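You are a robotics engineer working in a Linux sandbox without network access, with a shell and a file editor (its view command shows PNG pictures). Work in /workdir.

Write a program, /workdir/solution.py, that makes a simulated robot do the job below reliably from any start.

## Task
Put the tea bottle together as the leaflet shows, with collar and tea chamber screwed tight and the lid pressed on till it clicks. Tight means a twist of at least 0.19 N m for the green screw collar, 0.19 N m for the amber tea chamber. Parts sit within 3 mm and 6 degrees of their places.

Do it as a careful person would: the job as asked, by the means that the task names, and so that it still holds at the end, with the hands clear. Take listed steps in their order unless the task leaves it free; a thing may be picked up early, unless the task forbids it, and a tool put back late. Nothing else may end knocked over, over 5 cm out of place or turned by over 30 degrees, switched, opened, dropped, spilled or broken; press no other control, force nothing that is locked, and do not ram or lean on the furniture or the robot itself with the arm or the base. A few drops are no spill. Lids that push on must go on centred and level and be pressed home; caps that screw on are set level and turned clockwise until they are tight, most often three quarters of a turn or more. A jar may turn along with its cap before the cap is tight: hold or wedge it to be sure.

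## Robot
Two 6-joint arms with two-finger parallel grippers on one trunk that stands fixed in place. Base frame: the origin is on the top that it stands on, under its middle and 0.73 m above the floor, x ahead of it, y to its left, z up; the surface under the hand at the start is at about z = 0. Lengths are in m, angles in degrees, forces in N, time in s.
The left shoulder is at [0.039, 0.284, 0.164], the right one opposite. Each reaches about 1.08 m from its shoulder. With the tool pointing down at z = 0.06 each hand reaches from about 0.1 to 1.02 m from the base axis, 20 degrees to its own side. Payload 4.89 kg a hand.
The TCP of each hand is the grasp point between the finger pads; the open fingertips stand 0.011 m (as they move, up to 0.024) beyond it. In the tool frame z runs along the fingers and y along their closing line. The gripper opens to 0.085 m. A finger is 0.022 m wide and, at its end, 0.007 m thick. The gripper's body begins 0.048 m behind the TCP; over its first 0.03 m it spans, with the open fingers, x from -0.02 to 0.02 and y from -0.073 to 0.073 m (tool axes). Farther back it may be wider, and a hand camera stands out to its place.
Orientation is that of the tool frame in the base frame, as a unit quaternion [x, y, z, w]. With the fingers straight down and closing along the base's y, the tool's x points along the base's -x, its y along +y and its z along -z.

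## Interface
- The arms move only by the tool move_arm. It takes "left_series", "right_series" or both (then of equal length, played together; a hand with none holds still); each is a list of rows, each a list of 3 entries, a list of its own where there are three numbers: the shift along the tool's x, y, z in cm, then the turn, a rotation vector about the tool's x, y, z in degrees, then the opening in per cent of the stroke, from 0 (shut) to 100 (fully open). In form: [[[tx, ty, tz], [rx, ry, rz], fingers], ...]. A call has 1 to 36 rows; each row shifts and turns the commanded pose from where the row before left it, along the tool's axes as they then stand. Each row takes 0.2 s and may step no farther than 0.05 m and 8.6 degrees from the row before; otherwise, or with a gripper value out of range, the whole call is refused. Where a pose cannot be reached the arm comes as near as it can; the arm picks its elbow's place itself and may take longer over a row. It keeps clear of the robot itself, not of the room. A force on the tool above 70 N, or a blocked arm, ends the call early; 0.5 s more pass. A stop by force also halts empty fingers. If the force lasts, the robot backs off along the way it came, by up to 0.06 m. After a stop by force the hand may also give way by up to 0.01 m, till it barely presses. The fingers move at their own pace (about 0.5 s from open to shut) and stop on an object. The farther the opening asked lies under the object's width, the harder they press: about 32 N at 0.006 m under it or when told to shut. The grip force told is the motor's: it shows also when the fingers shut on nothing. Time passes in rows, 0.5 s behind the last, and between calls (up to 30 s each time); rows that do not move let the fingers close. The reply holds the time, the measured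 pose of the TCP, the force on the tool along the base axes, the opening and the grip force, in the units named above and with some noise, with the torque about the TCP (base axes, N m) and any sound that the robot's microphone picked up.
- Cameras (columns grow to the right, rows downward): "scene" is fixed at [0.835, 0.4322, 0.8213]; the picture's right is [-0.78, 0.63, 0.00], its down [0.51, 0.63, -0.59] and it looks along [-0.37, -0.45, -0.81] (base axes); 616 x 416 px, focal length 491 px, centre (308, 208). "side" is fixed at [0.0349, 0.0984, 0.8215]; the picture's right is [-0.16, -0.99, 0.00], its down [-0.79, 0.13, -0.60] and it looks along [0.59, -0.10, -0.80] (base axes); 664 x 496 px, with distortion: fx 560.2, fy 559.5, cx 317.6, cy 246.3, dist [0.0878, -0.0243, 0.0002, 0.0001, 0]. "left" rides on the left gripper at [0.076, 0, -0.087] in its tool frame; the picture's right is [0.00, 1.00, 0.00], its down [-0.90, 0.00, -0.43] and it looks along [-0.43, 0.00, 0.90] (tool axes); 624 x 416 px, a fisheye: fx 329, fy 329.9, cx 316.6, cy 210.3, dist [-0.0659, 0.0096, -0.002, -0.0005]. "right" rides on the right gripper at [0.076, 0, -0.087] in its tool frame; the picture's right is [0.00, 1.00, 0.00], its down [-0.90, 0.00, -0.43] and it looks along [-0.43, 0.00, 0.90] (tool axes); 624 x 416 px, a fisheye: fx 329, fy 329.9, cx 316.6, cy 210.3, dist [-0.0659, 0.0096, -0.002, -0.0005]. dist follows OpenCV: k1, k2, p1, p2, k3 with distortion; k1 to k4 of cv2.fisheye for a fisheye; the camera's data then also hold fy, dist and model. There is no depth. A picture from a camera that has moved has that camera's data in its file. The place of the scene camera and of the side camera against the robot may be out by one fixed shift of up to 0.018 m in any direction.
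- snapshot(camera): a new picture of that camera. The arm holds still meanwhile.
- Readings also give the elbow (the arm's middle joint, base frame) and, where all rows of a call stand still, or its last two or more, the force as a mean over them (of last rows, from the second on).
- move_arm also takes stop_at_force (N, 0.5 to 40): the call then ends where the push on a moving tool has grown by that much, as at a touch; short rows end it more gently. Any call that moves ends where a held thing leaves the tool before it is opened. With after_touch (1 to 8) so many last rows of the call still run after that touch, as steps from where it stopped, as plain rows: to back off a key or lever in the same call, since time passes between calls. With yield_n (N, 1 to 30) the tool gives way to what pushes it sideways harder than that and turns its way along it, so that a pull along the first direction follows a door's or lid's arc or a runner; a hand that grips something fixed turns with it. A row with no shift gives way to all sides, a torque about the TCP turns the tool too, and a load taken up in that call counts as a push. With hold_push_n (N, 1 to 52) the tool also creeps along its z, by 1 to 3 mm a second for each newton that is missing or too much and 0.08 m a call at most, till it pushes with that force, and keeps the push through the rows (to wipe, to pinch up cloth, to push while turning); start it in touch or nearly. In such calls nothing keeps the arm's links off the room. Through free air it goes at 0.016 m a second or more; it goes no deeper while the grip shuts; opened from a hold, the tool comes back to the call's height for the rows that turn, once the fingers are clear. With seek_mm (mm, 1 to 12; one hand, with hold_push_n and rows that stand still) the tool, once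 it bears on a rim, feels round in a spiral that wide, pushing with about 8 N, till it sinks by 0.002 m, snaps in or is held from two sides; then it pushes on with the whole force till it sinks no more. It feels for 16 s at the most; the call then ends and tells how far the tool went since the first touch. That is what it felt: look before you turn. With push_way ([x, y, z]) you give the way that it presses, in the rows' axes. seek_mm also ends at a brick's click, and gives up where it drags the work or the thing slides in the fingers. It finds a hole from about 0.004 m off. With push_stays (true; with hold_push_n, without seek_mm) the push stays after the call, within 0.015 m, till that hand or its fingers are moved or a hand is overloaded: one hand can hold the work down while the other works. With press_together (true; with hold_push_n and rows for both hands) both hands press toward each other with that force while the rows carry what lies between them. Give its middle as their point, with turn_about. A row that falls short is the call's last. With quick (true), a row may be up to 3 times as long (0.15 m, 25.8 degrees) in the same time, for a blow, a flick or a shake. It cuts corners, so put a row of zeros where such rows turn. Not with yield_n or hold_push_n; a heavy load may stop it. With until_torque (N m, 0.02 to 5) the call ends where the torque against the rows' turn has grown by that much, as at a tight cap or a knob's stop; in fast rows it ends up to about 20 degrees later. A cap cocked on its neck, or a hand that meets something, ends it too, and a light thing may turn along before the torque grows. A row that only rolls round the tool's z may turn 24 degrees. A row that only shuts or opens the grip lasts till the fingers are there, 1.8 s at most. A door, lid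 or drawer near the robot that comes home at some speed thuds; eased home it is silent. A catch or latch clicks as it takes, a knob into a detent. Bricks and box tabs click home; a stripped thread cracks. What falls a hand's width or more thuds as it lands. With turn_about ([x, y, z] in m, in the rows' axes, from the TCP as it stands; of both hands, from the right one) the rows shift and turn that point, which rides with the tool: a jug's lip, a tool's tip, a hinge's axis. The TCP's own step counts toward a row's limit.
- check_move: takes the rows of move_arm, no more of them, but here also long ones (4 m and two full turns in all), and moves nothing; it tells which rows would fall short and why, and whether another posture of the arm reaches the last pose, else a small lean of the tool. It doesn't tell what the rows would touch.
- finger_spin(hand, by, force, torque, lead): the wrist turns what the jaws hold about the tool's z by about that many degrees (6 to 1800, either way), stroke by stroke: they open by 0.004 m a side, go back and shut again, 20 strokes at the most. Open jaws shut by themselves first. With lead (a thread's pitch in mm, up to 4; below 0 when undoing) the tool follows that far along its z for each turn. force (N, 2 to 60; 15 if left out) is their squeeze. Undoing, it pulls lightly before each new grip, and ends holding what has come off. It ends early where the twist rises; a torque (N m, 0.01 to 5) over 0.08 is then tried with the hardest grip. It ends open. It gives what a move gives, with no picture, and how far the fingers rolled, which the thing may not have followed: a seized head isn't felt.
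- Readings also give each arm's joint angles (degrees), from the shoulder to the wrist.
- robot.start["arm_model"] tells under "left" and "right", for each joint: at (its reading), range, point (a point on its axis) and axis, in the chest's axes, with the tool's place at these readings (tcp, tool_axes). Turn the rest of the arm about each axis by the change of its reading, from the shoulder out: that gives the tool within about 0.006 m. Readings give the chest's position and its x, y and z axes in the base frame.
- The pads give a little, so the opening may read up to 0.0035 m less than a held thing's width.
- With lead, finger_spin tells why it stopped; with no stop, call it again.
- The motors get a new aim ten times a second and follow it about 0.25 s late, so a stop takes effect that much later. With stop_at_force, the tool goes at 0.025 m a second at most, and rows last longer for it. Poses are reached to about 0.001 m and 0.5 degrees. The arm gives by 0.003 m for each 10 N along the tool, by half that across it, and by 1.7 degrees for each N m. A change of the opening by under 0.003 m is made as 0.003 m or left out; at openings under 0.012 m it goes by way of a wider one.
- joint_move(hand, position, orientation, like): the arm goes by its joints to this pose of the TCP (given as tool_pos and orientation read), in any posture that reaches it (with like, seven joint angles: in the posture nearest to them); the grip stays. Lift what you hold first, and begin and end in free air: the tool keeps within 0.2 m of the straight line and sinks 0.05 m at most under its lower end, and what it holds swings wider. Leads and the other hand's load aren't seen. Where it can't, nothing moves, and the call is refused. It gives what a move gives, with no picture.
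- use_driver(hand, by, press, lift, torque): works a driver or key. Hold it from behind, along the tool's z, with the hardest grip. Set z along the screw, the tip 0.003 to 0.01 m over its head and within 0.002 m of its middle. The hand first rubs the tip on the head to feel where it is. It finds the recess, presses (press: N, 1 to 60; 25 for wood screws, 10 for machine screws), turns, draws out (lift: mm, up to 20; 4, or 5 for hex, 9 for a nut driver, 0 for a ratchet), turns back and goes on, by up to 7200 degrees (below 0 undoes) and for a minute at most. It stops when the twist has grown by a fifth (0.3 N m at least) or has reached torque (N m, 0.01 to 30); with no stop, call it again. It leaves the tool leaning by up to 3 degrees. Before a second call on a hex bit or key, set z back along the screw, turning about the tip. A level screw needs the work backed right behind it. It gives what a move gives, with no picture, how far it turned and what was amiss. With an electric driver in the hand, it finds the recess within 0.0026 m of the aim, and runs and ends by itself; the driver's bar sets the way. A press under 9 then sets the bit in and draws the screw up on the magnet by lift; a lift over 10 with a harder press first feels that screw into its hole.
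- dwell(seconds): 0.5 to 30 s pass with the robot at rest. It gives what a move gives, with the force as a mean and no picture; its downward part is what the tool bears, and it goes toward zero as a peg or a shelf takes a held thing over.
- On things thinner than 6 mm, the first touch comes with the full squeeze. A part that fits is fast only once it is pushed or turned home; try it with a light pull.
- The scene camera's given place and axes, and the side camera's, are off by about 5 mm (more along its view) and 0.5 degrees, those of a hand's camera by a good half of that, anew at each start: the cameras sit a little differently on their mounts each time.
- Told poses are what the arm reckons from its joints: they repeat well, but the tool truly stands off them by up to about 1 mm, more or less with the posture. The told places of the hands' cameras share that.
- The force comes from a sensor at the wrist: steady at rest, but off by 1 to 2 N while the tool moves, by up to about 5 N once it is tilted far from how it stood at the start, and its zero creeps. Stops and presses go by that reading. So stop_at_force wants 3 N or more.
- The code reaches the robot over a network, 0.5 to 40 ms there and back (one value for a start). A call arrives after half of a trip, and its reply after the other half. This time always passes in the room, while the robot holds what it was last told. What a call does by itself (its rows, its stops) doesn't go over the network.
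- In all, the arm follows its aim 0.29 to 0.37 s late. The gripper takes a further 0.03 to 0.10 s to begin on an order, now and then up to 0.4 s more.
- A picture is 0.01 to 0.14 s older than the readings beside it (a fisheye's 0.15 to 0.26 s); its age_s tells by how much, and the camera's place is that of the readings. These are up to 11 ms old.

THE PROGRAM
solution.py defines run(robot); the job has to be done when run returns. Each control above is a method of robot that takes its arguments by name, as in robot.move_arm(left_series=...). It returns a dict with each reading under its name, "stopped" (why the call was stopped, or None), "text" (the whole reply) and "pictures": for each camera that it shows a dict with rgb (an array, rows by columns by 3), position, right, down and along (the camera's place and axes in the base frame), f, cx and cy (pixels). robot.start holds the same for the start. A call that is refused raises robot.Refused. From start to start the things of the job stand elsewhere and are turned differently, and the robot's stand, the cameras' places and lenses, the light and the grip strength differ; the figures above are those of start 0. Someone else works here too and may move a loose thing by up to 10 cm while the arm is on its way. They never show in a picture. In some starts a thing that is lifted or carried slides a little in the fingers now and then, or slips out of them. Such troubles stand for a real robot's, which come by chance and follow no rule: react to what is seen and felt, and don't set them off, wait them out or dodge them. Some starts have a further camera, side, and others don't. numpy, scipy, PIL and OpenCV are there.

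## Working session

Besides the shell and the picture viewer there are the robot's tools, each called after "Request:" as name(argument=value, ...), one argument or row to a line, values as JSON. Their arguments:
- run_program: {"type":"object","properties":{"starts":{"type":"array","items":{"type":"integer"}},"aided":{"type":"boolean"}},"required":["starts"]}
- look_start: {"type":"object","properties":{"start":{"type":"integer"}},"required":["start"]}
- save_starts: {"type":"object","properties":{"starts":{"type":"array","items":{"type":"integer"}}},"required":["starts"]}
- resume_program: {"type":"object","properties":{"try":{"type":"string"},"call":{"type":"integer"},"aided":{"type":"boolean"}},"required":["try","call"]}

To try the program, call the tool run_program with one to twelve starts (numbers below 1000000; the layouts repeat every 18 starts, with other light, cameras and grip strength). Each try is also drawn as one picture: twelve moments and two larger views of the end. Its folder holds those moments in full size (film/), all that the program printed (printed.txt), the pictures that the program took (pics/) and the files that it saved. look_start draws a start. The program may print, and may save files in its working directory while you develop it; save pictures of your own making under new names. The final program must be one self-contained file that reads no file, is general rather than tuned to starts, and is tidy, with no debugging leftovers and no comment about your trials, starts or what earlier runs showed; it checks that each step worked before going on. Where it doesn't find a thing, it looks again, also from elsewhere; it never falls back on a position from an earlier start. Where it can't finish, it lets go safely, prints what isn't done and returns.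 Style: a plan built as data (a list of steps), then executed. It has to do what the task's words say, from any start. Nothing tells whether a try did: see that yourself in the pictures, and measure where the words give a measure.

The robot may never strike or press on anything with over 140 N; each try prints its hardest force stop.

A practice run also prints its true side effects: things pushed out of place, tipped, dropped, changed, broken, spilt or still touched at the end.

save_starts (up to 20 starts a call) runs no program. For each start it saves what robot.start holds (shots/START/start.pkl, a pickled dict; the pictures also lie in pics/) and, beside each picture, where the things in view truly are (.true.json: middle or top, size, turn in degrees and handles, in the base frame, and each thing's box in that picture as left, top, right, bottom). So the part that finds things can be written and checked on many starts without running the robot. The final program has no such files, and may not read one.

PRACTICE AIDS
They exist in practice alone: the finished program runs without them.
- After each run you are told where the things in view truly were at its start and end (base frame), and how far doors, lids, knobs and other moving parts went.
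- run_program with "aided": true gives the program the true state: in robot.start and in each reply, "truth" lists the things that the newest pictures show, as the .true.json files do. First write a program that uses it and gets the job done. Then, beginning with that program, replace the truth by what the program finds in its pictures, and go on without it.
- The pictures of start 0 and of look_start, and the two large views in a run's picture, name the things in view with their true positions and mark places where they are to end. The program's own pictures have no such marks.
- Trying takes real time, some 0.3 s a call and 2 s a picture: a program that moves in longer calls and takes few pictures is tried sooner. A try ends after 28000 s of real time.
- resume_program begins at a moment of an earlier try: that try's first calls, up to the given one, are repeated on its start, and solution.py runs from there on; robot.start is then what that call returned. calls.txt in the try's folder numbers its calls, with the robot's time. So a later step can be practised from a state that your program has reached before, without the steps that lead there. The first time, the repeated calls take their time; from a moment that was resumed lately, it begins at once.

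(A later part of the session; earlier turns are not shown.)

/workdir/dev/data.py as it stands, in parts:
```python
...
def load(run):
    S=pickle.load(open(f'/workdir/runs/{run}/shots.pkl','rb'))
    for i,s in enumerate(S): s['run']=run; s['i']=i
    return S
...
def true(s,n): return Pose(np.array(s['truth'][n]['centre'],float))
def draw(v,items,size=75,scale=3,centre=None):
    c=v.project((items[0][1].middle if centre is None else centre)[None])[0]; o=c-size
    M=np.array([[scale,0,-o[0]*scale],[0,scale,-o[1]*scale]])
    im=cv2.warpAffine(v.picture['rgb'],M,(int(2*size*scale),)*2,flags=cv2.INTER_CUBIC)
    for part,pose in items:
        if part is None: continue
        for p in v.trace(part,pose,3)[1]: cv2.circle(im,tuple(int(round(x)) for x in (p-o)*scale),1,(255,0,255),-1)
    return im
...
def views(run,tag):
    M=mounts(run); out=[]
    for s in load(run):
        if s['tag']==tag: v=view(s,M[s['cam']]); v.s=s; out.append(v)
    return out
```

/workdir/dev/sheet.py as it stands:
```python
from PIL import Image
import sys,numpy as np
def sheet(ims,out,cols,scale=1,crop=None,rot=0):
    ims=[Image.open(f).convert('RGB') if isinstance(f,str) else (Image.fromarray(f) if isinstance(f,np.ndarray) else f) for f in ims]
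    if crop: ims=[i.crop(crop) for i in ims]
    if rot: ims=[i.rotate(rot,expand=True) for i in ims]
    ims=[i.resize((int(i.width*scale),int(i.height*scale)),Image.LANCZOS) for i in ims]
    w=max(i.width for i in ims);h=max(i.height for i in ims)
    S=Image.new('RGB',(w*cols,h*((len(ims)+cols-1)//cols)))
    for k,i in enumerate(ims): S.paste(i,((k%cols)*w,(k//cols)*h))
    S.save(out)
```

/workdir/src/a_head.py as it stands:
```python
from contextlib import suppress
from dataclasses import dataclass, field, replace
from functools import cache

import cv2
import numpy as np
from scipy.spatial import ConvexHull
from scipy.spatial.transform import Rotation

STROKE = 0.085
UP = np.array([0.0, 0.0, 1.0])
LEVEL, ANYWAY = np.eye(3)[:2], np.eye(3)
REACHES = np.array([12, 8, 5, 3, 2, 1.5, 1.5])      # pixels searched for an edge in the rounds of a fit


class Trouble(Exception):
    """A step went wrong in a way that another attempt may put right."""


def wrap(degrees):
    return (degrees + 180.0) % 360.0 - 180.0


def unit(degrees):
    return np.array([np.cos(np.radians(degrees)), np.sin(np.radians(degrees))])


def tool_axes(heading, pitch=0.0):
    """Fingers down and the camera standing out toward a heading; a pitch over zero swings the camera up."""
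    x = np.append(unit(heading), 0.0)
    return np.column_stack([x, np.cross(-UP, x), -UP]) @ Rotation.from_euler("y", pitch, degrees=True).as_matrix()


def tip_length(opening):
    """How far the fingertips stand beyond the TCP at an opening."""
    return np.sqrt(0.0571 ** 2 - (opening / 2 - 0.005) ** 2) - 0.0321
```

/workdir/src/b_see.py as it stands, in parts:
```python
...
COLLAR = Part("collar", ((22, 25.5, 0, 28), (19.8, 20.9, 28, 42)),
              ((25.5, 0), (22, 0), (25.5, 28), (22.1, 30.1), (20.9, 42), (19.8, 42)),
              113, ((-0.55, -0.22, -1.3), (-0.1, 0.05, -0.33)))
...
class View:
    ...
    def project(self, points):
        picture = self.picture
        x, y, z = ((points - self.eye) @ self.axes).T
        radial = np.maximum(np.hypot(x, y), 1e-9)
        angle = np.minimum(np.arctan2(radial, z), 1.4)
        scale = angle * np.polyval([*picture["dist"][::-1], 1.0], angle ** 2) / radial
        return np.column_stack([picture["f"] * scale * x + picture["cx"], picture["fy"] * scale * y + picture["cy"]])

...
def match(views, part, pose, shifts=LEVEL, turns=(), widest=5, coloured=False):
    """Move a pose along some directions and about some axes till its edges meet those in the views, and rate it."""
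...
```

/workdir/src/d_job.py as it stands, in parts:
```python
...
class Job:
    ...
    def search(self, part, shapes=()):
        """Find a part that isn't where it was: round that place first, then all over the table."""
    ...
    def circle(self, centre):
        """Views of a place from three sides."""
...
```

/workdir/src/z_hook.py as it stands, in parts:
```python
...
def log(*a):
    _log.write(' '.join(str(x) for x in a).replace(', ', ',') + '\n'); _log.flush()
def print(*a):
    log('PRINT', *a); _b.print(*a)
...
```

```bash
cd /workdir && sed -n '/^#503 t729/,$p' runs/028_start5/log.txt | grep -v 'snap ' | cut -c1-150 | head -90
```

```text
#503 t729 R n1 | 581.9 -143.1 57.5 h225 l34.8 F[-0.5,0.4,0.5] T-0.08 c46.0 w52.5 g22.9 
     ~ lid [0.591,-0.135,0.038] tilt 180 yaw -31.0
     > choose lid right h285 p60 room 15.0 at [ 451. -257.   45.]
-- set_down lid
#505 t732 R n8 | 582.2 -144.0 286.3 h225 l34.7 F[-0.4,0.3,1.2] T-0.08 c46.0 w52.1 g22.6 
     ~ lid [0.591,-0.136,0.266] tilt 174 yaw -30.0
#506 t737 R n17 | 451.8 -256.5 285.5 h285 l59.6 F[1.8,-1.1,0.2] T-0.12 c46.0 w52.1 g23.0 
     ~ lid [0.457,-0.277,0.275] tilt 79 yaw 12.0
#507 t739 R n8 | 450.7 -257.8 63.8 h285 l59.8 F[1.6,-1.7,0.5] T-0.06 c46.0 w52.1 g23.6 
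     ~ lid [0.456,-0.279,0.053] tilt 79 yaw 12.0
#508 t741 R n6 saf=3.0| 450.8 -258.2 43.7 h285 l59.7 F[1.8,-1.8,0.3] T-0.09 c46.0 w52.1 g22.9 r6: TOUCH
     ~ lid [0.456,-0.279,0.034] tilt 79 yaw 12.0
#509 t742 R n3 | 450.7 -258.2 43.7 h285 l59.7 F[1.6,-1.8,0.6] T-0.07 c68.0 w68.5 g0.0 
     ~ lid [0.464,-0.315,0.023] tilt 169 yaw 24.0
#510 t744 R n5 | 450.2 -258.1 93.9 h285 l59.7 F[1.4,-1.7,0.0] T-0.07 c68.0 w68.5 g0.1 
-- search lid
#511 t746 R n6 | 451.2 -257.7 251.1 h285 l59.7 F[1.0,-1.0,-0.2] T-0.05 c85.0 w85.3 g0.0 
#512 t753 R n33 | 455.5 -276.1 250.9 h61 l0.3 F[-0.3,0.7,-0.2] T-0.01 c85.0 w85.3 g0.0 
#513 t754 R n1 | 455.5 -276.3 249.9 h61 l0.3 F[0.0,0.3,0.7] T-0.01 c85.0 w85.3 g0.1 
#516 t759 R n18 | 455.1 -276.0 251.3 h181 l0.3 F[-0.1,0.1,0.4] T-0.01 c85.0 w85.3 g0.2 
#517 t760 R n1 | 455.2 -276.1 250.2 h181 l0.3 F[0.2,0.2,0.3] T-0.01 c85.0 w85.3 g0.0 
#520 t766 R n18 | 455.2 -276.0 249.8 h301 l0.5 F[-0.4,-0.1,0.3] T0.00 c85.0 w85.3 g0.0 
#521 t766 R n1 | 455.2 -275.9 249.8 h301 l0.2 F[-0.3,0.2,-0.1] T0.00 c85.0 w85.3 g0.1 
     > search lid [ 463.4 -315.8   16.2] tilt 166.8 sc 0.50 ERR [-0.6 -0.8 -6.8] ttilt 169
-- stand_up lid
     > choose lid right h240 p50 room 15.0 at [ 469. -306.   27.]
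-- take lid
#525 t780 R n13 | 468.5 -306.0 251.0 h240 l50.2 F[1.4,0.4,-0.3] T-0.11 c68.0 w68.5 g0.1 
#526 t782 R n7 | 468.9 -306.0 60.3 h240 l49.9 F[1.8,0.4,-0.3] T-0.13 c68.0 w68.5 g0.1 
#527 t784 R n7 saf=4.0| 469.3 -306.0 29.3 h240 l49.9 F[1.5,0.3,-0.1] T-0.07 c68.0 w68.5 g1.0 r7: TOUCH
     ~ lid [0.464,-0.314,0.022] tilt 161 yaw 23.0
#528 t786 R n3 | 470.5 -306.4 30.8 h240 l50.0 F[3.0,-1.7,2.3] T-0.16 c46.0 w54.8 g23.1 
     ~ lid [0.466,-0.314,0.023] tilt 162 yaw 22.0
     ~ grey [0.511,-0.244,0.012] tilt 0 yaw 81.0
#529 t787 R n1 | 469.3 -305.8 59.7 h240 l50.0 F[1.2,0.5,-1.2] T-0.10 c46.0 w54.8 g23.0 
     ~ lid [0.465,-0.314,0.051] tilt 163 yaw 23.0
     > choose lid right h105 p-45 room 13.2 at [ 452. -260.   44.]
-- set_down lid
#531 t791 R n8 | 469.0 -306.4 286.2 h240 l49.9 F[1.7,0.3,-1.5] T-0.15 c46.0 w54.8 g23.0 
     ~ lid [0.464,-0.314,0.278] tilt 162 yaw 22.0
#532 t796 R n25 | 452.5 -258.8 285.1 h105 l45.6 F[1.0,-1.5,0.0] T0.00 c46.0 w54.8 g23.0 
     ~ lid [0.455,-0.268,0.277] tilt 101 yaw -156.0
#533 t799 R n8 | 451.4 -260.2 64.2 h105 l45.5 F[1.2,-1.0,0.5] T-0.03 c46.0 w54.8 g23.4 
     ~ lid [0.454,-0.269,0.056] tilt 101 yaw -156.0
#534 t801 R n6 saf=3.0| 451.3 -260.6 41.0 h105 l45.5 F[0.9,-0.9,1.0] T-0.01 c46.0 w54.0 g23.0 r6: TOUCH
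     ~ lid [0.454,-0.269,0.034] tilt 101 yaw -155.0
#535 t802 R n3 | 451.3 -260.7 41.0 h105 l45.5 F[0.9,-1.2,0.6] T0.00 c68.0 w68.0 g0.1 
     ~ lid [0.459,-0.292,0.019] tilt 170 yaw -122.0
#536 t804 R n5 | 451.2 -260.5 91.2 h105 l45.5 F[1.0,-1.1,-0.3] T-0.04 c68.0 w68.0 g0.1 
-- search lid
#537 t806 R n6 | 452.0 -260.7 250.9 h105 l45.1 F[1.0,-1.6,0.0] T-0.02 c85.0 w84.8 g0.1 
#538 t809 R n11 | 454.7 -275.6 250.2 h61 l0.4 F[-0.5,0.1,0.5] T-0.01 c85.0 w84.8 g0.1 
#539 t810 R n1 | 456.0 -276.1 250.2 h61 l0.1 F[0.0,0.8,0.5] T-0.01 c85.0 w84.8 g0.0 
#542 t815 R n19 | 455.9 -276.0 250.7 h181 l0.2 F[0.0,0.0,0.1] T-0.01 c85.0 w84.8 g0.1 
#543 t816 R n1 | 454.8 -275.5 249.5 h182 l0.2 F[0.6,-0.3,0.3] T0.01 c85.0 w84.8 g0.1 
#546 t821 R n18 | 454.8 -275.7 250.8 h301 l0.3 F[0.1,0.2,0.2] T-0.01 c85.0 w84.8 g0.1 
#547 t822 R n1 | 455.9 -275.8 250.8 h302 l0.1 F[-0.5,0.5,0.5] T-0.01 c85.0 w84.8 g0.0 
     > search lid [ 457.8 -292.9   12.2] tilt 176.1 sc 0.49 ERR [-1.2 -0.9 -6.8] ttilt 170
-- stand_up lid
     > choose lid right h105 p-35 room 15.0 at [ 455. -283.   29.]
-- take lid
#551 t839 R n29 | 455.7 -282.5 249.8 h105 l35.2 F[0.5,-0.6,-0.1] T0.01 c68.0 w68.0 g0.1 
#552 t841 R n7 | 455.2 -283.1 50.2 h105 l35.0 F[0.5,-1.0,0.9] T0.04 c68.0 w68.0 g0.1 
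#553 t842 R n5 saf=4.0| 455.0 -282.2 28.7 h105 l34.8 F[0.7,-1.0,0.2] T0.02 c68.0 w68.0 g0.0 
#554 t845 R n3 | 454.9 -282.0 29.5 h105 l34.8 F[0.1,-1.3,3.5] T0.02 c46.0 w53.6 g23.7 
     ~ grey [0.511,-0.244,0.011] tilt 0 yaw 81.0
#555 t846 R n1 | 454.8 -282.1 58.3 h105 l34.8 F[0.7,-0.8,-0.6] T-0.01 c46.0 w53.6 g23.2 
     ~ lid [0.458,-0.293,0.048] tilt 170 yaw -122.0
     ~ grey [0.511,-0.244,0.012] tilt 0 yaw 81.0
     > choose lid right h285 p58 room 15.0 at [ 452. -258.   45.]
-- set_down lid
#557 t850 R n8 | 454.4 -282.1 286.5 h105 l34.8 F[0.4,-1.3,-0.3] T0.04 c46.0 w53.6 g23.0 
     ~ lid [0.457,-0.293,0.276] tilt 170 yaw -122.0
#558 t856 R n30 | 451.4 -257.4 286.0 h285 l58.4 F[1.6,-1.7,-0.5] T-0.07 c46.0 w53.6 g23.6 
     ~ lid [0.454,-0.269,0.275] tilt 96 yaw 26.0
#559 t858 R n8 | 451.7 -258.2 64.1 h285 l57.9 F[0.9,-1.3,0.1] T0.00 c46.0 w53.6 g23.5 
     ~ lid [0.454,-0.269,0.053] tilt 97 yaw 26.0
#560 t860 R n6 saf=3.0| 451.7 -258.3 44.4 h285 l57.9 F[2.2,-1.5,1.3] T-0.05 c46.0 w53.6 g23.3 r6: TOUCH
     ~ lid [0.455,-0.269,0.034] tilt 97 yaw 26.0
#561 t862 R n3 | 451.7 -258.3 44.4 h285 l57.9 F[1.4,-1.6,0.7] T-0.04 c68.0 w68.5 g0.1 
     ~ lid [0.466,-0.292,0.019] tilt 170 yaw 59.0
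#562 t864 R n5 | 451.3 -257.3 94.9 h285 l57.9 F[1.4,-1.3,-0.2] T-0.07 c68.0 w68.5 g0.1 
-- search lid
#563 t865 R n6 | 450.8 -257.0 250.6 h285 l57.8 F[1.4,-1.6,-0.3] T-0.07 c85.0 w85.3 g0.1 
#564 t873 R n33 | 456.7 -274.3 250.5 h61 l0.1 F[-0.4,0.1,0.2] T-0.01 c85.0 w85.3 g0.0 
#565 t874 R n1 | 455.4 -275.0 249.9 h62 l0.1 F[-0.2,0.2,0.4] T-0.01 c85.0 w85.3 g0.0 
#568 t879 R n19 | 455.3 -274.8 251.3 h182 l0.3 F[0.0,0.4,-0.1] T0.00 c85.0 w85.3 g0.2 
#569 t880 R n1 | 456.7 -274.3 250.5 h182 l0.4 F[-0.2,-0.4,0.7] T-0.01 c85.0 w85.3 g0.0 
#572 t885 R n18 | 456.7 -274.3 251.0 h301 l0.1 F[0.4,-0.1,0.2] T-0.01 c85.0 w85.3 g0.1 
#573 t886 R n1 | 455.6 -275.1 249.7 h301 l0.1 F[0.1,0.4,0.2] T-0.01 c85.0 w85.3 g0.1 
```

```bash
cd /workdir && tac runs/028_start8/log.txt | sed -n '1,/-- lower chamber/p' | tac | grep -v 'snap '| cut -c1-150 | head -30; grep -B3 -A12 'lower chamber' runs/028_start8/log.txt | grep 'saf\|~' | cut -c1-150 | tail -20
```

```text
-- lower chamber
#796 t1020 R n7 saf=4.0| 197.1 -3.8 204.4 h234 l0.4 F[0.8,-0.5,1.1] T0.01 c44.0 w51.8 g21.9 r7: TOUCH
     ~ chamber [0.197,-0.004,0.179] tilt 0 yaw -122.0
#797 t1020 R n1 | 196.9 -3.8 214.6 h234 l0.3 F[1.1,-0.1,-0.7] T0.00 c44.0 w51.8 g21.7 
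     ~ body [0.195,-0.005,0.063] tilt 0 yaw -172.0
     ~ basket [0.195,-0.005,0.107] tilt 0 yaw 139.0
     ~ ring [0.195,-0.006,0.129] tilt 0 yaw -150.0
     ~ collar [0.195,-0.005,0.134] tilt 0 yaw -141.0
     ~ chamber [0.197,-0.004,0.189] tilt 0 yaw -122.0
PRINT set the chamber on the collar: the chamber doesn't go onto the bottle
-- let_go 
-- set_down chamber
#798 t1022 R n4 | 197.1 -3.6 255.8 h234 l0.3 F[0.9,-0.3,-0.9] T0.01 c44.0 w51.8 g21.2 
     ~ chamber [0.196,-0.004,0.231] tilt 0 yaw -122.0
#799 t1025 R n11 | 200.0 -2.3 255.1 h300 l0.1 F[0.8,-0.3,-0.7] T0.01 c44.0 w51.8 g21.2 
     ~ chamber [0.2,-0.003,0.23] tilt 1 yaw -56.0
#800 t1026 R n1 | 201.3 -3.0 224.3 h300 l0.1 F[1.0,-0.2,0.3] T0.03 c44.0 w51.8 g21.4 
     ~ chamber [0.201,-0.004,0.199] tilt 1 yaw -57.0
#801 t1027 R n6 saf=3.0| 201.2 -2.7 209.7 h300 l0.1 F[1.1,0.1,0.3] T0.02 c44.0 w51.8 g21.3 r5: TOUCH
     ~ chamber [0.201,-0.003,0.185] tilt 1 yaw -56.0
#802 t1029 R n3 | 201.2 -2.7 209.6 h300 l0.1 F[1.0,0.3,0.3] T0.02 c64.0 w64.1 g0.1 
     ~ chamber [0.205,-0.002,0.183] tilt 8 yaw -56.0
#803 t1030 R n5 | 201.5 -2.8 260.1 h300 l0.1 F[1.0,0.0,-0.4] T-0.01 c64.0 w64.1 g0.0 heard: thud
     ~ body [0.198,-0.006,0.063] tilt 0 yaw -172.0
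     ~ sleeve [0.198,-0.006,0.038] tilt 0 yaw 170.0
     ~ basket [0.197,-0.007,0.107] tilt 0 yaw 138.0
     ~ ring [0.197,-0.007,0.129] tilt 0 yaw -151.0
     ~ disc [0.197,-0.006,0.156] tilt 5 yaw -84.0
     ~ collar [0.198,-0.006,0.134] tilt 0 yaw -141.0
     ~ chamber [0.095,0.119,0.041] tilt 82 yaw -165.0
     ~ ring [0.197,-0.004,0.129] tilt 0 yaw -150.0
     ~ chamber [0.199,-0.002,0.189] tilt 1 yaw -123.0
     ~ chamber [0.199,-0.002,0.218] tilt 1 yaw -123.0
     ~ chamber [0.235,0.047,0.217] tilt 1 yaw -123.0
#784 t1008 R n7 saf=4.0| 198.9 -2.1 204.5 h234 l0.1 F[0.7,-0.3,1.3] T0.01 c44.0 w51.8 g21.2 r7: TOUCH
     ~ chamber [0.198,-0.003,0.179] tilt 1 yaw -123.0
     ~ body [0.197,-0.005,0.063] tilt 0 yaw -172.0
     ~ sleeve [0.196,-0.005,0.038] tilt 0 yaw 170.0
     ~ disc [0.196,-0.004,0.156] tilt 7 yaw -84.0
     ~ collar [0.197,-0.005,0.134] tilt 0 yaw -141.0
     ~ chamber [0.198,-0.003,0.19] tilt 1 yaw -123.0
     ~ chamber [0.198,-0.003,0.217] tilt 1 yaw -123.0
     ~ chamber [0.197,-0.004,0.203] tilt 0 yaw -122.0
#796 t1020 R n7 saf=4.0| 197.1 -3.8 204.4 h234 l0.4 F[0.8,-0.5,1.1] T0.01 c44.0 w51.8 g21.9 r7: TOUCH
     ~ chamber [0.197,-0.004,0.179] tilt 0 yaw -122.0
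     ~ body [0.195,-0.005,0.063] tilt 0 yaw -172.0
     ~ basket [0.195,-0.005,0.107] tilt 0 yaw 139.0
     ~ ring [0.195,-0.006,0.129] tilt 0 yaw -150.0
     ~ collar [0.195,-0.005,0.134] tilt 0 yaw -141.0
     ~ chamber [0.197,-0.004,0.189] tilt 0 yaw -122.0
```

```bash
cd /workdir && cat > dev/zb.py <<'E'
import re,sys,glob,numpy as np
for run in sorted(sum([glob.glob('/workdir/runs/'+a) for a in sys.argv[1:]],[])):
    hand='?'; D={}
    for l in open(run+'/log.txt'):
        m=re.match(r'#\d+ snap (\w)',l)
        if m: hand=m[1].upper()
        m=re.search(r'> (measure_held|inspect) (\w+) .*ERR \[([^\]]*)\]',l)
        if m: D.setdefault((hand,m[1][0]),{}).setdefault(m[2],[]).append(float(m[3].split()[2]))
        if '> calibrate' in l: print(run[-10:],l.strip()[12:70])
    for k in sorted(D): print('   ',k,' '.join('%s %.1f'%(n[:3],np.median(v)) for n,v in D[k].items()))
E
python3 dev/zb.py '028*' '027*'
```

```text
027_start1 left [ 3.3  1.1 -3.6 -4.1 -4.1 -3. ] body [543.5 -84.5  62
027_start1 right [ 0.9 -0.3 -1.8  0.7 10.5  0.3] body [542.3 -83.2  6
    ('L', 'm') col 0.0 dis -0.6 cha 1.5 lid 0.3
    ('R', 'm') sle 0.8 bas 0.9 rin 0.5
027_start3 left [ 0.7  2.7 -0.9  1.7  2.3 -1.7] body [185.2   4.8  62
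027_start3 right [-4.1 -1.7 -1.  -3.   6.1 -3. ] body [185.7   5.7  6
    ('L', 'm') sle 0.6 bas 0.8 rin 0.5
027_start7 left [-1.4 -2.6 -3.7  3.9  3.3 -1.7] body [182.4  39.3  62
027_start7 right [ 0.6  1.   1.2 -1.6  0.4 -2.5] body [183.9  40.7  6
    ('L', 'm') sle 1.0 bas 0.7 rin 1.1
028_start2 left [ 2.1  2.6 -1.6  2.  -0.4  0.1] body [501.  -13.8  62
028_start2 right [-0.8  1.  -1.6  7.5  7.6 -9.6] body [502.1 -12.8  6
    ('L', 'i') col 1.8 dis 1.1 cha 1.7 lid 2.1
    ('L', 'm') col 0.8 dis -0.1 cha 1.6 lid 1.9
    ('R', 'i') sle -0.1 bas 0.2 rin -1.5 dis -0.7
    ('R', 'm') sle 0.8 bas 0.3 rin 0.2 dis 0.1
028_start3 left [ 0.9  2.7 -1.1  0.6  1.2  0.9] body [185.3   4.8  62
028_start3 right [-3.9 -1.3 -1.1 -2.1  5.   0.1] body [185.6   5.8  6
    ('L', 'i') sle 0.2 bas 1.2 rin 1.4 dis 1.4
    ('L', 'm') sle 0.0 bas 0.6 rin -0.3 dis 0.2
    ('R', 'i') col 1.3 dis 0.6 cha 1.4 lid 1.5
    ('R', 'm') col 0.2 dis 0.1 cha 0.7 lid 0.5
028_start4 left [ 0.7  0.  -1.1 -0.2 -0.7 -3.1] body [439.8 -65.   62
028_start4 right [-0.7 -0.3  1.2 -8.   0.4 -8.1] body [439.5 -64.2  6
    ('L', 'i') col 1.2 dis 1.1 cha 1.5 lid 2.2
    ('L', 'm') col 0.6 dis 2.1 cha 2.7 lid 2.0
    ('R', 'i') sle -0.5 bas -0.3 rin -0.3 dis -0.7
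    ('R', 'm') sle 0.9 bas 0.5 rin 0.0 dis 1.9
028_start5 left [ 1.7  1.3 -5.2 -2.   0.5  0.2] body [485.9 -37.1  62
028_start5 right [-0.2  1.2 -2.2 -1.9  4.1  1.5] body [484.2 -35.9  6
    ('L', 'i') col 1.3 dis -0.1 cha 1.1
    ('L', 'm') col 0.2 dis -0.5 cha 0.5 lid 1.3
    ('R', 'i') sle 0.4 bas 0.8 rin 0.2
    ('R', 'm') sle 0.3 bas 0.3 rin 0.7
028_start7 left [-1.2 -2.7 -4.   3.7  2.4 -1.3] body [182.4  39.3  62
028_start7 right [ 0.4  1.4  1.1 -0.2  1.  -4.2] body [183.9  40.6  6
    ('L', 'i') sle -0.2 bas 0.7 rin 1.6
    ('L', 'm') sle 0.6 bas 0.0 rin 1.4
    ('R', 'i') col 0.8 dis 0.1 cha 1.2 lid 1.6
    ('R', 'm') col 0.6 dis -0.6 cha 0.3 lid 0.2
028_start8 left [-1.2 -0.  -3.2  4.4 -3.6  1.9] body [199.8 -13.9  62
028_start8 right [-3.  -2.7 -5.   3.3  7.   1. ] body [200.5 -12.6  6
    ('L', 'i') sle 2.3 bas 2.1 rin 2.3
    ('L', 'm') sle 0.8 bas 2.7 rin 2.1
    ('R', 'i') sle 1.1 bas 1.5 col 2.2 dis 10.2 cha 2.8
    ('R', 'm') bas 0.3 col 0.2 dis 0.2 cha 2.6
```

```bash
cd /workdir && for r in 026_start0 027_start1 028_start2 028_start3 028_start4 028_start7 028_start5 028_start8; do echo == $r; sed -n '/===== put disc/,$p' runs/$r/log.txt | grep '=====\|~ disc\|-- lower disc\|-- take disc' | awk '/~ disc/{ if ($3 ~ /0\.15[0-9]\]/) printf "%s/%s ", substr($3,length($3)-3,3), $5; next} {printf "| %s ", $2" "$3}'; echo; done; ls runs/028_start3; ls start0/pics
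```

```text
== 026_start0
| put disc | take disc | lower disc 156/0 | put chamber | screw chamber 156/0 156/1 | put lid | press lid 
== 027_start1
| put disc | take disc | lower disc 156/1 156/3 | put chamber | screw chamber 156/3 156/3 156/3 | put lid | press lid 
== 028_start2
| put disc | take disc | lower disc 156/1 156/3 | put disc | take disc | lower disc 156/1 156/3 | put disc | take disc | lower disc 156/0 156/3 | put chamber | screw chamber | put lid | press lid 
== 028_start3
| put disc | take disc | lower disc 156/0 | put disc | take disc | lower disc 156/2 | put chamber | screw chamber 156/4 156/4 156/4 156/4 | put lid | press lid 
== 028_start4
| put disc | take disc | lower disc 156/0 | lower disc 156/1 156/6 156/8 | put disc | take disc | lower disc 156/2 | put chamber | screw chamber 156/2 | put lid | press lid 
== 028_start7
| put disc | take disc | lower disc 156/1 | put chamber | screw chamber 156/1 156/0 156/0 156/0 | put lid | press lid 
== 028_start5
| put disc | take disc | lower disc 156/0 | put chamber | put chamber 156/2 | screw chamber 156/2 156/3 156/3 | put lid | put lid | put lid | put lid | put lid | put lid 
== 028_start8
| put disc | take disc | lower disc 156/3 | put disc | take disc | lower disc 156/2 | put disc | take disc | put disc | take disc 156/7 | put disc | take disc | put disc | take disc | lower disc 157/1 156/3 | put chamber 156/5 | put chamber 156/3 156/2 | put chamber 156/2 156/3 | put chamber | put chamber 156/6 156/7 156/5 | put chamber 
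calls.txt
film
film.png
log.txt
pics
printed.txt
shots.pkl
solution.py
states.pkl
000_left.json
000_left.png
000_right.json
000_right.png
000_scene.json
000_scene.png
000_side.json
000_side.png
```

```bash
cd /workdir/dev && cat > t1.py <<'E'
from data import *
ims=[]
for run in ('028_start4','028_start3'):
    vs=views(run,'approach collar'); v=vs[-1]; ims.append(draw(v,[(None,true(v.s,'collar'))],size=85,scale=3))
    vs=views(run,'inspect collar'); v=vs[-1]; ims.append(draw(v,[(None,true(v.s,'collar'))],size=85,scale=3))
    vs=views(run,'inspect disc'); v=vs[0]; ims.append(draw(v,[(None,true(v.s,'disc'))],size=85,scale=3))
sheet(ims,'../v/a.png',3)
E
python3 t1.py; cat ../start0/pics/000_scene.json | head -c 600; ls ../shots | head -3; python3 -c "
import json,glob
f=sorted(glob.glob('/workdir/shots/*/pics/*side.true.json')+glob.glob('/workdir/shots/*/*side.true.json'))[0]
for t in json.load(open(f)): print({k:v for k,v in t.items() if k not in('box',)})" | cut -c1-250
```

```text
{"position": [0.835, 0.4322, 0.8213], "right": [-0.7752, 0.6317, 0.0], "down": [0.5115, 0.6277, -0.5868], "along": [-0.3707, -0.4549, -0.8097], "f": 491.2, "cx": 308.0, "cy": 208.0, "age_s": 0.067}0
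1
10Traceback (most recent call last):
  File "<string>", line 4, in <module>
    for t in json.load(open(f)): print({k:v for k,v in t.items() if k not in('box',)})
                                                       ^^^^^^^
AttributeError: 'str' object has no attribute 'items'
```

View /workdir/v/a.png

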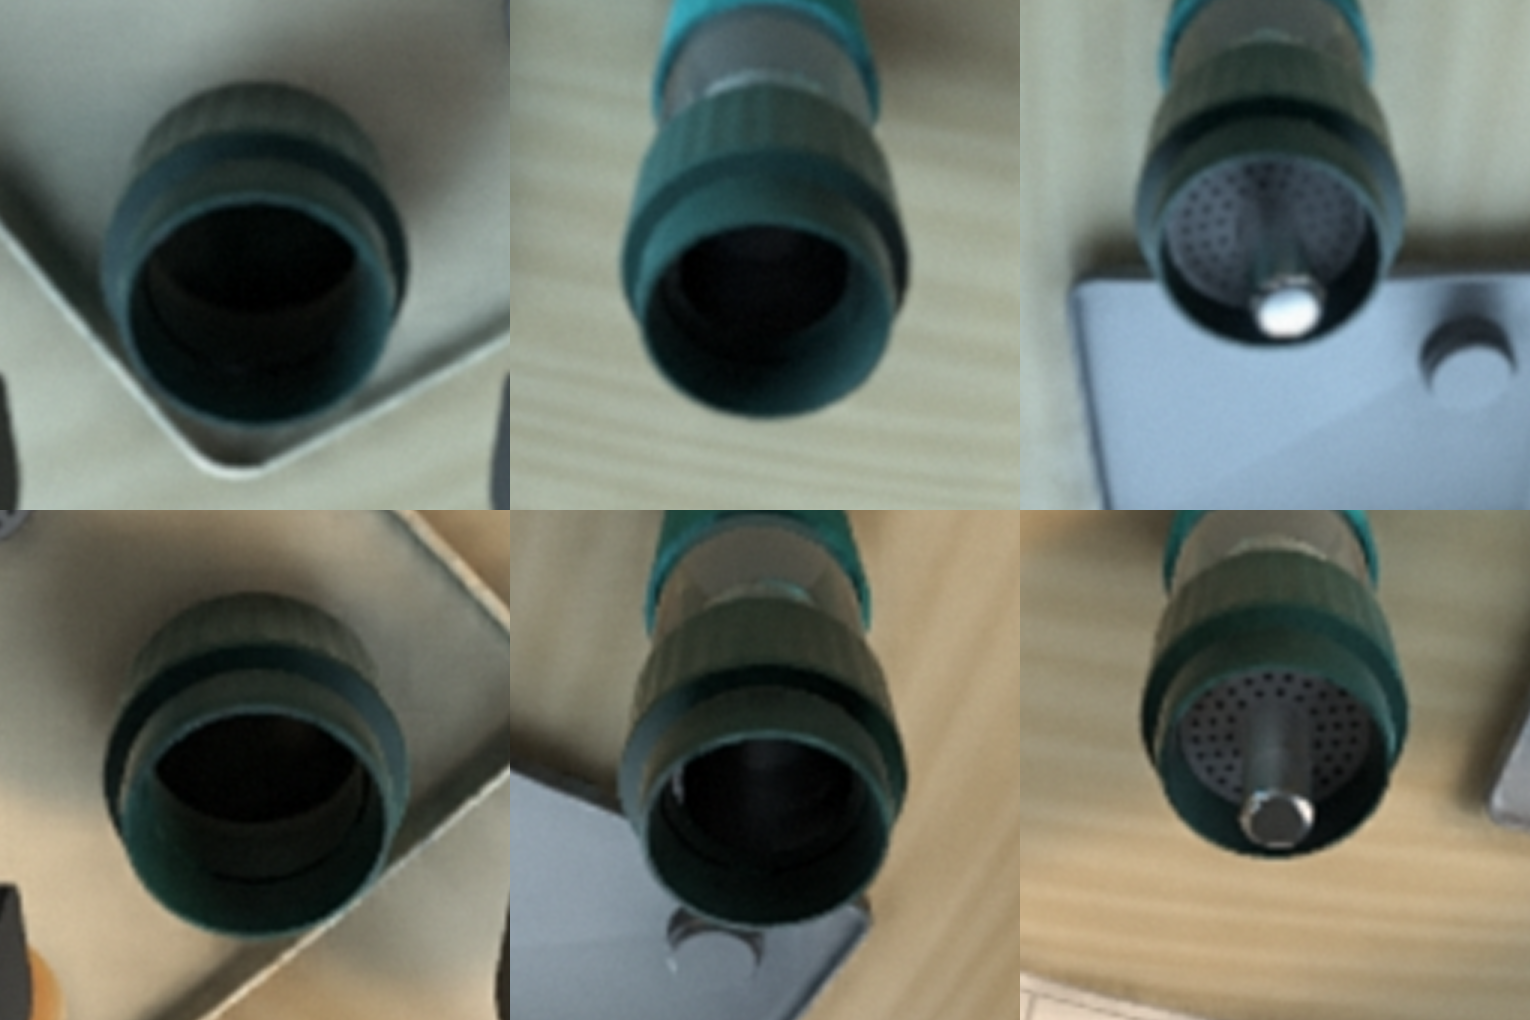

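```bash
cd /workdir/dev && cat > t1.py <<'E'
from data import *
S=load('028_start4')
for n in ('disc','collar','basket'): print(S[3]['truth'][n]); print(S[-1]['truth'][n])
E
python3 t1.py; cd ..; sed -n '/===== put disc/,/===== put chamber/p' runs/028_start4/log.txt | grep -v 'snap\|~ [^d]' | sed -n '/-- line_up/,$p' | cut -c1-140 | head -60
```

```text
{'name': 'steel sieve disc', 'centre': [0.495, 0.188, 0.022], 'size': [0.037, 0.037, 0.031], 'yaw': 94.0, 'tilt': 0, 'foot_top_z': [0.007, 0.038]}
{'name': 'steel sieve disc', 'centre': [0.446, -0.071, 0.156], 'size': [0.037, 0.037, 0.031], 'yaw': 68.0, 'tilt': 2, 'foot_top_z': [0.139, 0.172]}
{'name': 'green screw collar', 'centre': [0.5, 0.112, 0.028], 'size': [0.052, 0.052, 0.042], 'yaw': 94.0, 'tilt': 0, 'foot_top_z': [0.007, 0.049]}
{'name': 'green screw collar', 'centre': [0.446, -0.071, 0.134], 'size': [0.052, 0.052, 0.042], 'yaw': 27.0, 'tilt': 0, 'foot_top_z': [0.113, 0.155]}
{'name': 'steel strainer basket', 'centre': [0.421, -0.213, 0.038], 'size': [0.041, 0.041, 0.063], 'yaw': 91.0, 'tilt': 0, 'foot_top_z': [0.007, 0.07]}
{'name': 'steel strainer basket', 'centre': [0.446, -0.071, 0.107], 'size': [0.041, 0.041, 0.063], 'yaw': 83.0, 'tilt': 0, 'foot_top_z': [0.075, 0.138]}
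-- line_up disc
#361 t488 L n7 | 496.1 187.4 217.8 h165 l0.2 F[-0.1,0.2,-1.2] T0.00 c0.0 w11.8 g43.5 
     ~ disc [0.495,0.188,0.191] tilt 0 yaw 94.0
#362 t490 L n10 | 490.5 -108.9 215.0 h141 l0.1 F[0.0,0.0,-1.0] T0.00 c0.0 w11.8 g44.1 
     ~ disc [0.489,-0.108,0.188] tilt 0 yaw 70.0
#363 t491 L n1 | 490.4 -107.7 217.7 h140 l0.6 F[-0.4,0.5,-1.1] T-0.01 c0.0 w11.8 g43.1 
     ~ disc [0.489,-0.107,0.191] tilt 0 yaw 69.0
     > measure_held disc [ 488.7 -106.3  195.4] tilt 1.6 sc 0.45 ERR [-0.3  0.7  4.4] ttilt 0
     > spot_bottle  0.4 [443.8 -70.5  62.5] tilt 0.0 sc 0.46 ERR [-0.2 -0.5 -0.5] ttilt 0
#366 t493 L n1 | 492.4 -110.8 211.9 h140 l1.2 F[0.0,0.1,-0.7] T0.01 c0.0 w11.8 g44.2 
     ~ disc [0.491,-0.11,0.185] tilt 1 yaw 69.0
     > measure_held disc [ 489.9 -109.2  189.7] tilt 0.2 sc 0.44 ERR [-1.1  0.8  4.7] ttilt 1
     > spot_bottle  0.3 [443.7 -70.7  62.5] tilt 0.0 sc 0.49 ERR [-0.3 -0.7 -0.5] ttilt 0
#369 t496 L n4 | 445.7 -72.3 212.5 h140 l1.2 F[0.0,0.2,-0.6] T0.01 c0.0 w11.8 g43.9 
     ~ disc [0.444,-0.071,0.186] tilt 1 yaw 69.0
#370 t496 L n1 | 446.1 -72.6 196.3 h140 l1.2 F[0.0,0.3,-0.7] T0.02 c0.0 w11.8 g43.9 
     ~ disc [0.444,-0.071,0.17] tilt 1 yaw 69.0
     > line_up disc [ 2.3 -1.6 37. ]
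-- lower disc
#371 t498 L n5 saf=4.0| 446.0 -72.5 182.9 h140 l1.2 F[-0.6,0.5,0.3] T0.01 c0.0 w11.8 g44.1 r5: TOUCH
     ~ disc [0.444,-0.071,0.156] tilt 0 yaw 69.0
#372 t499 L n1 | 445.6 -72.3 192.7 h140 l1.2 F[-0.3,0.6,-1.3] T0.01 c0.0 w11.8 g44.1 
     ~ disc [0.444,-0.071,0.166] tilt 0 yaw 69.0
-- line_up disc
#373 t500 L n1 | 445.9 -72.2 217.5 h140 l1.2 F[-0.1,0.2,-1.2] T-0.01 c0.0 w11.8 g43.9 
     ~ disc [0.444,-0.071,0.191] tilt 0 yaw 69.0
#374 t501 L n4 | 490.6 -109.1 217.4 h141 l0.4 F[-0.3,0.1,-0.9] T0.02 c0.0 w11.8 g43.6 
     ~ disc [0.49,-0.108,0.19] tilt 1 yaw 70.0
#375 t502 L n1 | 490.2 -108.4 217.2 h140 l0.4 F[-0.2,0.2,-0.4] T0.02 c0.0 w11.8 g43.4 
     > measure_held disc [ 489.9 -108.5  189.8] tilt 0.2 sc 0.40 ERR [ 0.9 -0.5 -0.2] ttilt 1
     > spot_bottle  0.3 [443.5 -70.6  62.5] tilt 0.0 sc 0.47 ERR [-0.5 -0.6 -0.5] ttilt 0
#378 t504 L n1 | 489.3 -109.2 217.0 h140 l0.3 F[-0.3,0.6,-0.8] T0.01 c0.0 w11.8 g43.3 
     ~ disc [0.488,-0.108,0.19] tilt 1 yaw 69.0
     > measure_held disc [ 489.2 -109.2  189.6] tilt 0.4 sc 0.41 ERR [ 1.2 -1.2 -0.4] ttilt 1
     > spot_bottle  0.2 [443.7 -70.6  62.5] tilt 0.0 sc 0.46 ERR [-0.3 -0.6 -0.5] ttilt 0
#381 t507 L n4 | 444.3 -70.5 216.5 h140 l0.3 F[-0.3,0.1,-0.7] T0.01 c0.0 w11.8 g44.3 
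     ~ disc [0.443,-0.07,0.19] tilt 1 yaw 69.0
#382 t507 L n1 | 443.8 -71.4 202.6 h140 l0.3 F[-0.2,0.1,-0.9] T0.01 c0.0 w11.8 g43.5 
     ~ disc [0.443,-0.071,0.176] tilt 1 yaw 69.0
#383 t509 L n3 | 444.4 -70.6 202.6 h140 l0.3 F[-0.2,0.5,-0.8] T0.01 c0.0 w11.8 g44.3 
#384 t510 L n3 | 444.1 -70.7 202.2 h140 l0.3 F[-0.1,0.3,-1.0] T0.01 c0.0 w11.8 g43.7 
     > line_up disc [ 0.2 -0.1 42.1]
-- lower disc
#385 t512 L n5 saf=4.0| 444.2 -71.0 182.6 h140 l0.1 F[0.1,0.1,0.9] T0.02 c0.0 w11.8 g43.9 r5: TOUCH
     ~ disc [0.443,-0.07,0.156] tilt 1 yaw 69.0
#386 t513 L n3 | 443.5 -70.5 182.9 h140 l0.1 F[-0.2,0.2,-0.1] T0.01 c30.0 w30.3 g0.0 
     ~ disc [0.444,-0.07,0.156] tilt 6 yaw 70.0
#387 t514 L n1 | 443.2 -70.3 197.8 h140 l0.1 F[-0.5,0.0,-1.1] T0.01 c30.0 w30.3 g0.0 
     ~ disc [0.445,-0.07,0.156] tilt 8 yaw 70.0
-- inspect disc
#388 t516 L n1 | 443.6 -70.5 216.0 h140 l0.3 F[-0.3,0.6,-1.3] T0.02 c85.0 w85.1 g0.2 
#389 t518 L n9 | 444.4 -50.9 215.9 h91 l0.3 F[-0.3,-0.1,-0.8] T0.00 c85.0 w85.1 g0.0 
#390 t519 L n1 | 442.9 -51.0 215.9 h91 l0.4 F[-0.2,-0.1,-0.4] T0.01 c85.0 w85.1 g0.2 
#393 t524 L n16 | 424.1 -73.4 215.8 h190 l0.2 F[-0.5,0.5,-0.4] T0.02 c85.0 w85.1 g0.1 
     > spot_bottle  0.6 [443.9 -70.1  62.5] tilt 0.0 sc 0.46 ERR [-0.1 -0.1 -0.5] ttilt 0
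     > inspect disc [444.8 -70.5 157.1] tilt 7.5 sc 0.37 ERR [-0.2 -0.5  1.1] ttilt 8 | 1.0 1.2
===== put disc
-- approach disc
#396 t527 L n5 | 423.5 -73.6 330.3 h190 l0.3 F[0.0,0.1,-1.2] T0.00 c85.0 w85.1 g0.1 
#397 t530 L n12 | 470.9 289.8 350.8 h180 l0.1 F[-0.3,0.2,-0.6] T0.02 c85.0 w85.1 g0.0 
```

```bash
cd /workdir/dev && cat > t1.py <<'E'
from data import *
ims=[]
for run in ('028_start4','028_start3','028_start2'):
    vs=views(run,'approach collar'); v=vs[-1]; v.screens=[]
    p=true(v.s,'collar'); p=match([v],COLLAR,p,ANYWAY,widest=8)
    c=v.project((p.middle+[0,0,0.016])[None])[0]; size=50; sc=5; o=c-size
    M=np.array([[sc,0,-o[0]*sc],[0,sc,-o[1]*sc]])
    im=cv2.warpAffine(v.picture['rgb'],M,(2*size*sc,)*2,flags=cv2.INTER_CUBIC)
    im=np.uint8(255*np.clip(im/90.,0,1)**0.6)
    ims.append(im); im=im.copy()
    a=np.radians(np.arange(0,360,10))
    for r,z,col in ((19.8,28,(255,0,255)),(18,28,(255,255,0)),(18,17.5,(0,255,255))):
        for q in v.project(p.middle+np.column_stack([r*np.cos(a),r*np.sin(a),0*a+z-21])/1000): cv2.circle(im,tuple(int(round(x)) for x in (q-o)*sc),1,col,-1)
    ims.append(im)
sheet(ims[::2]+ims[1::2],'../v/a.png',3)
E
python3 t1.py
```

```text
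(no output)
```

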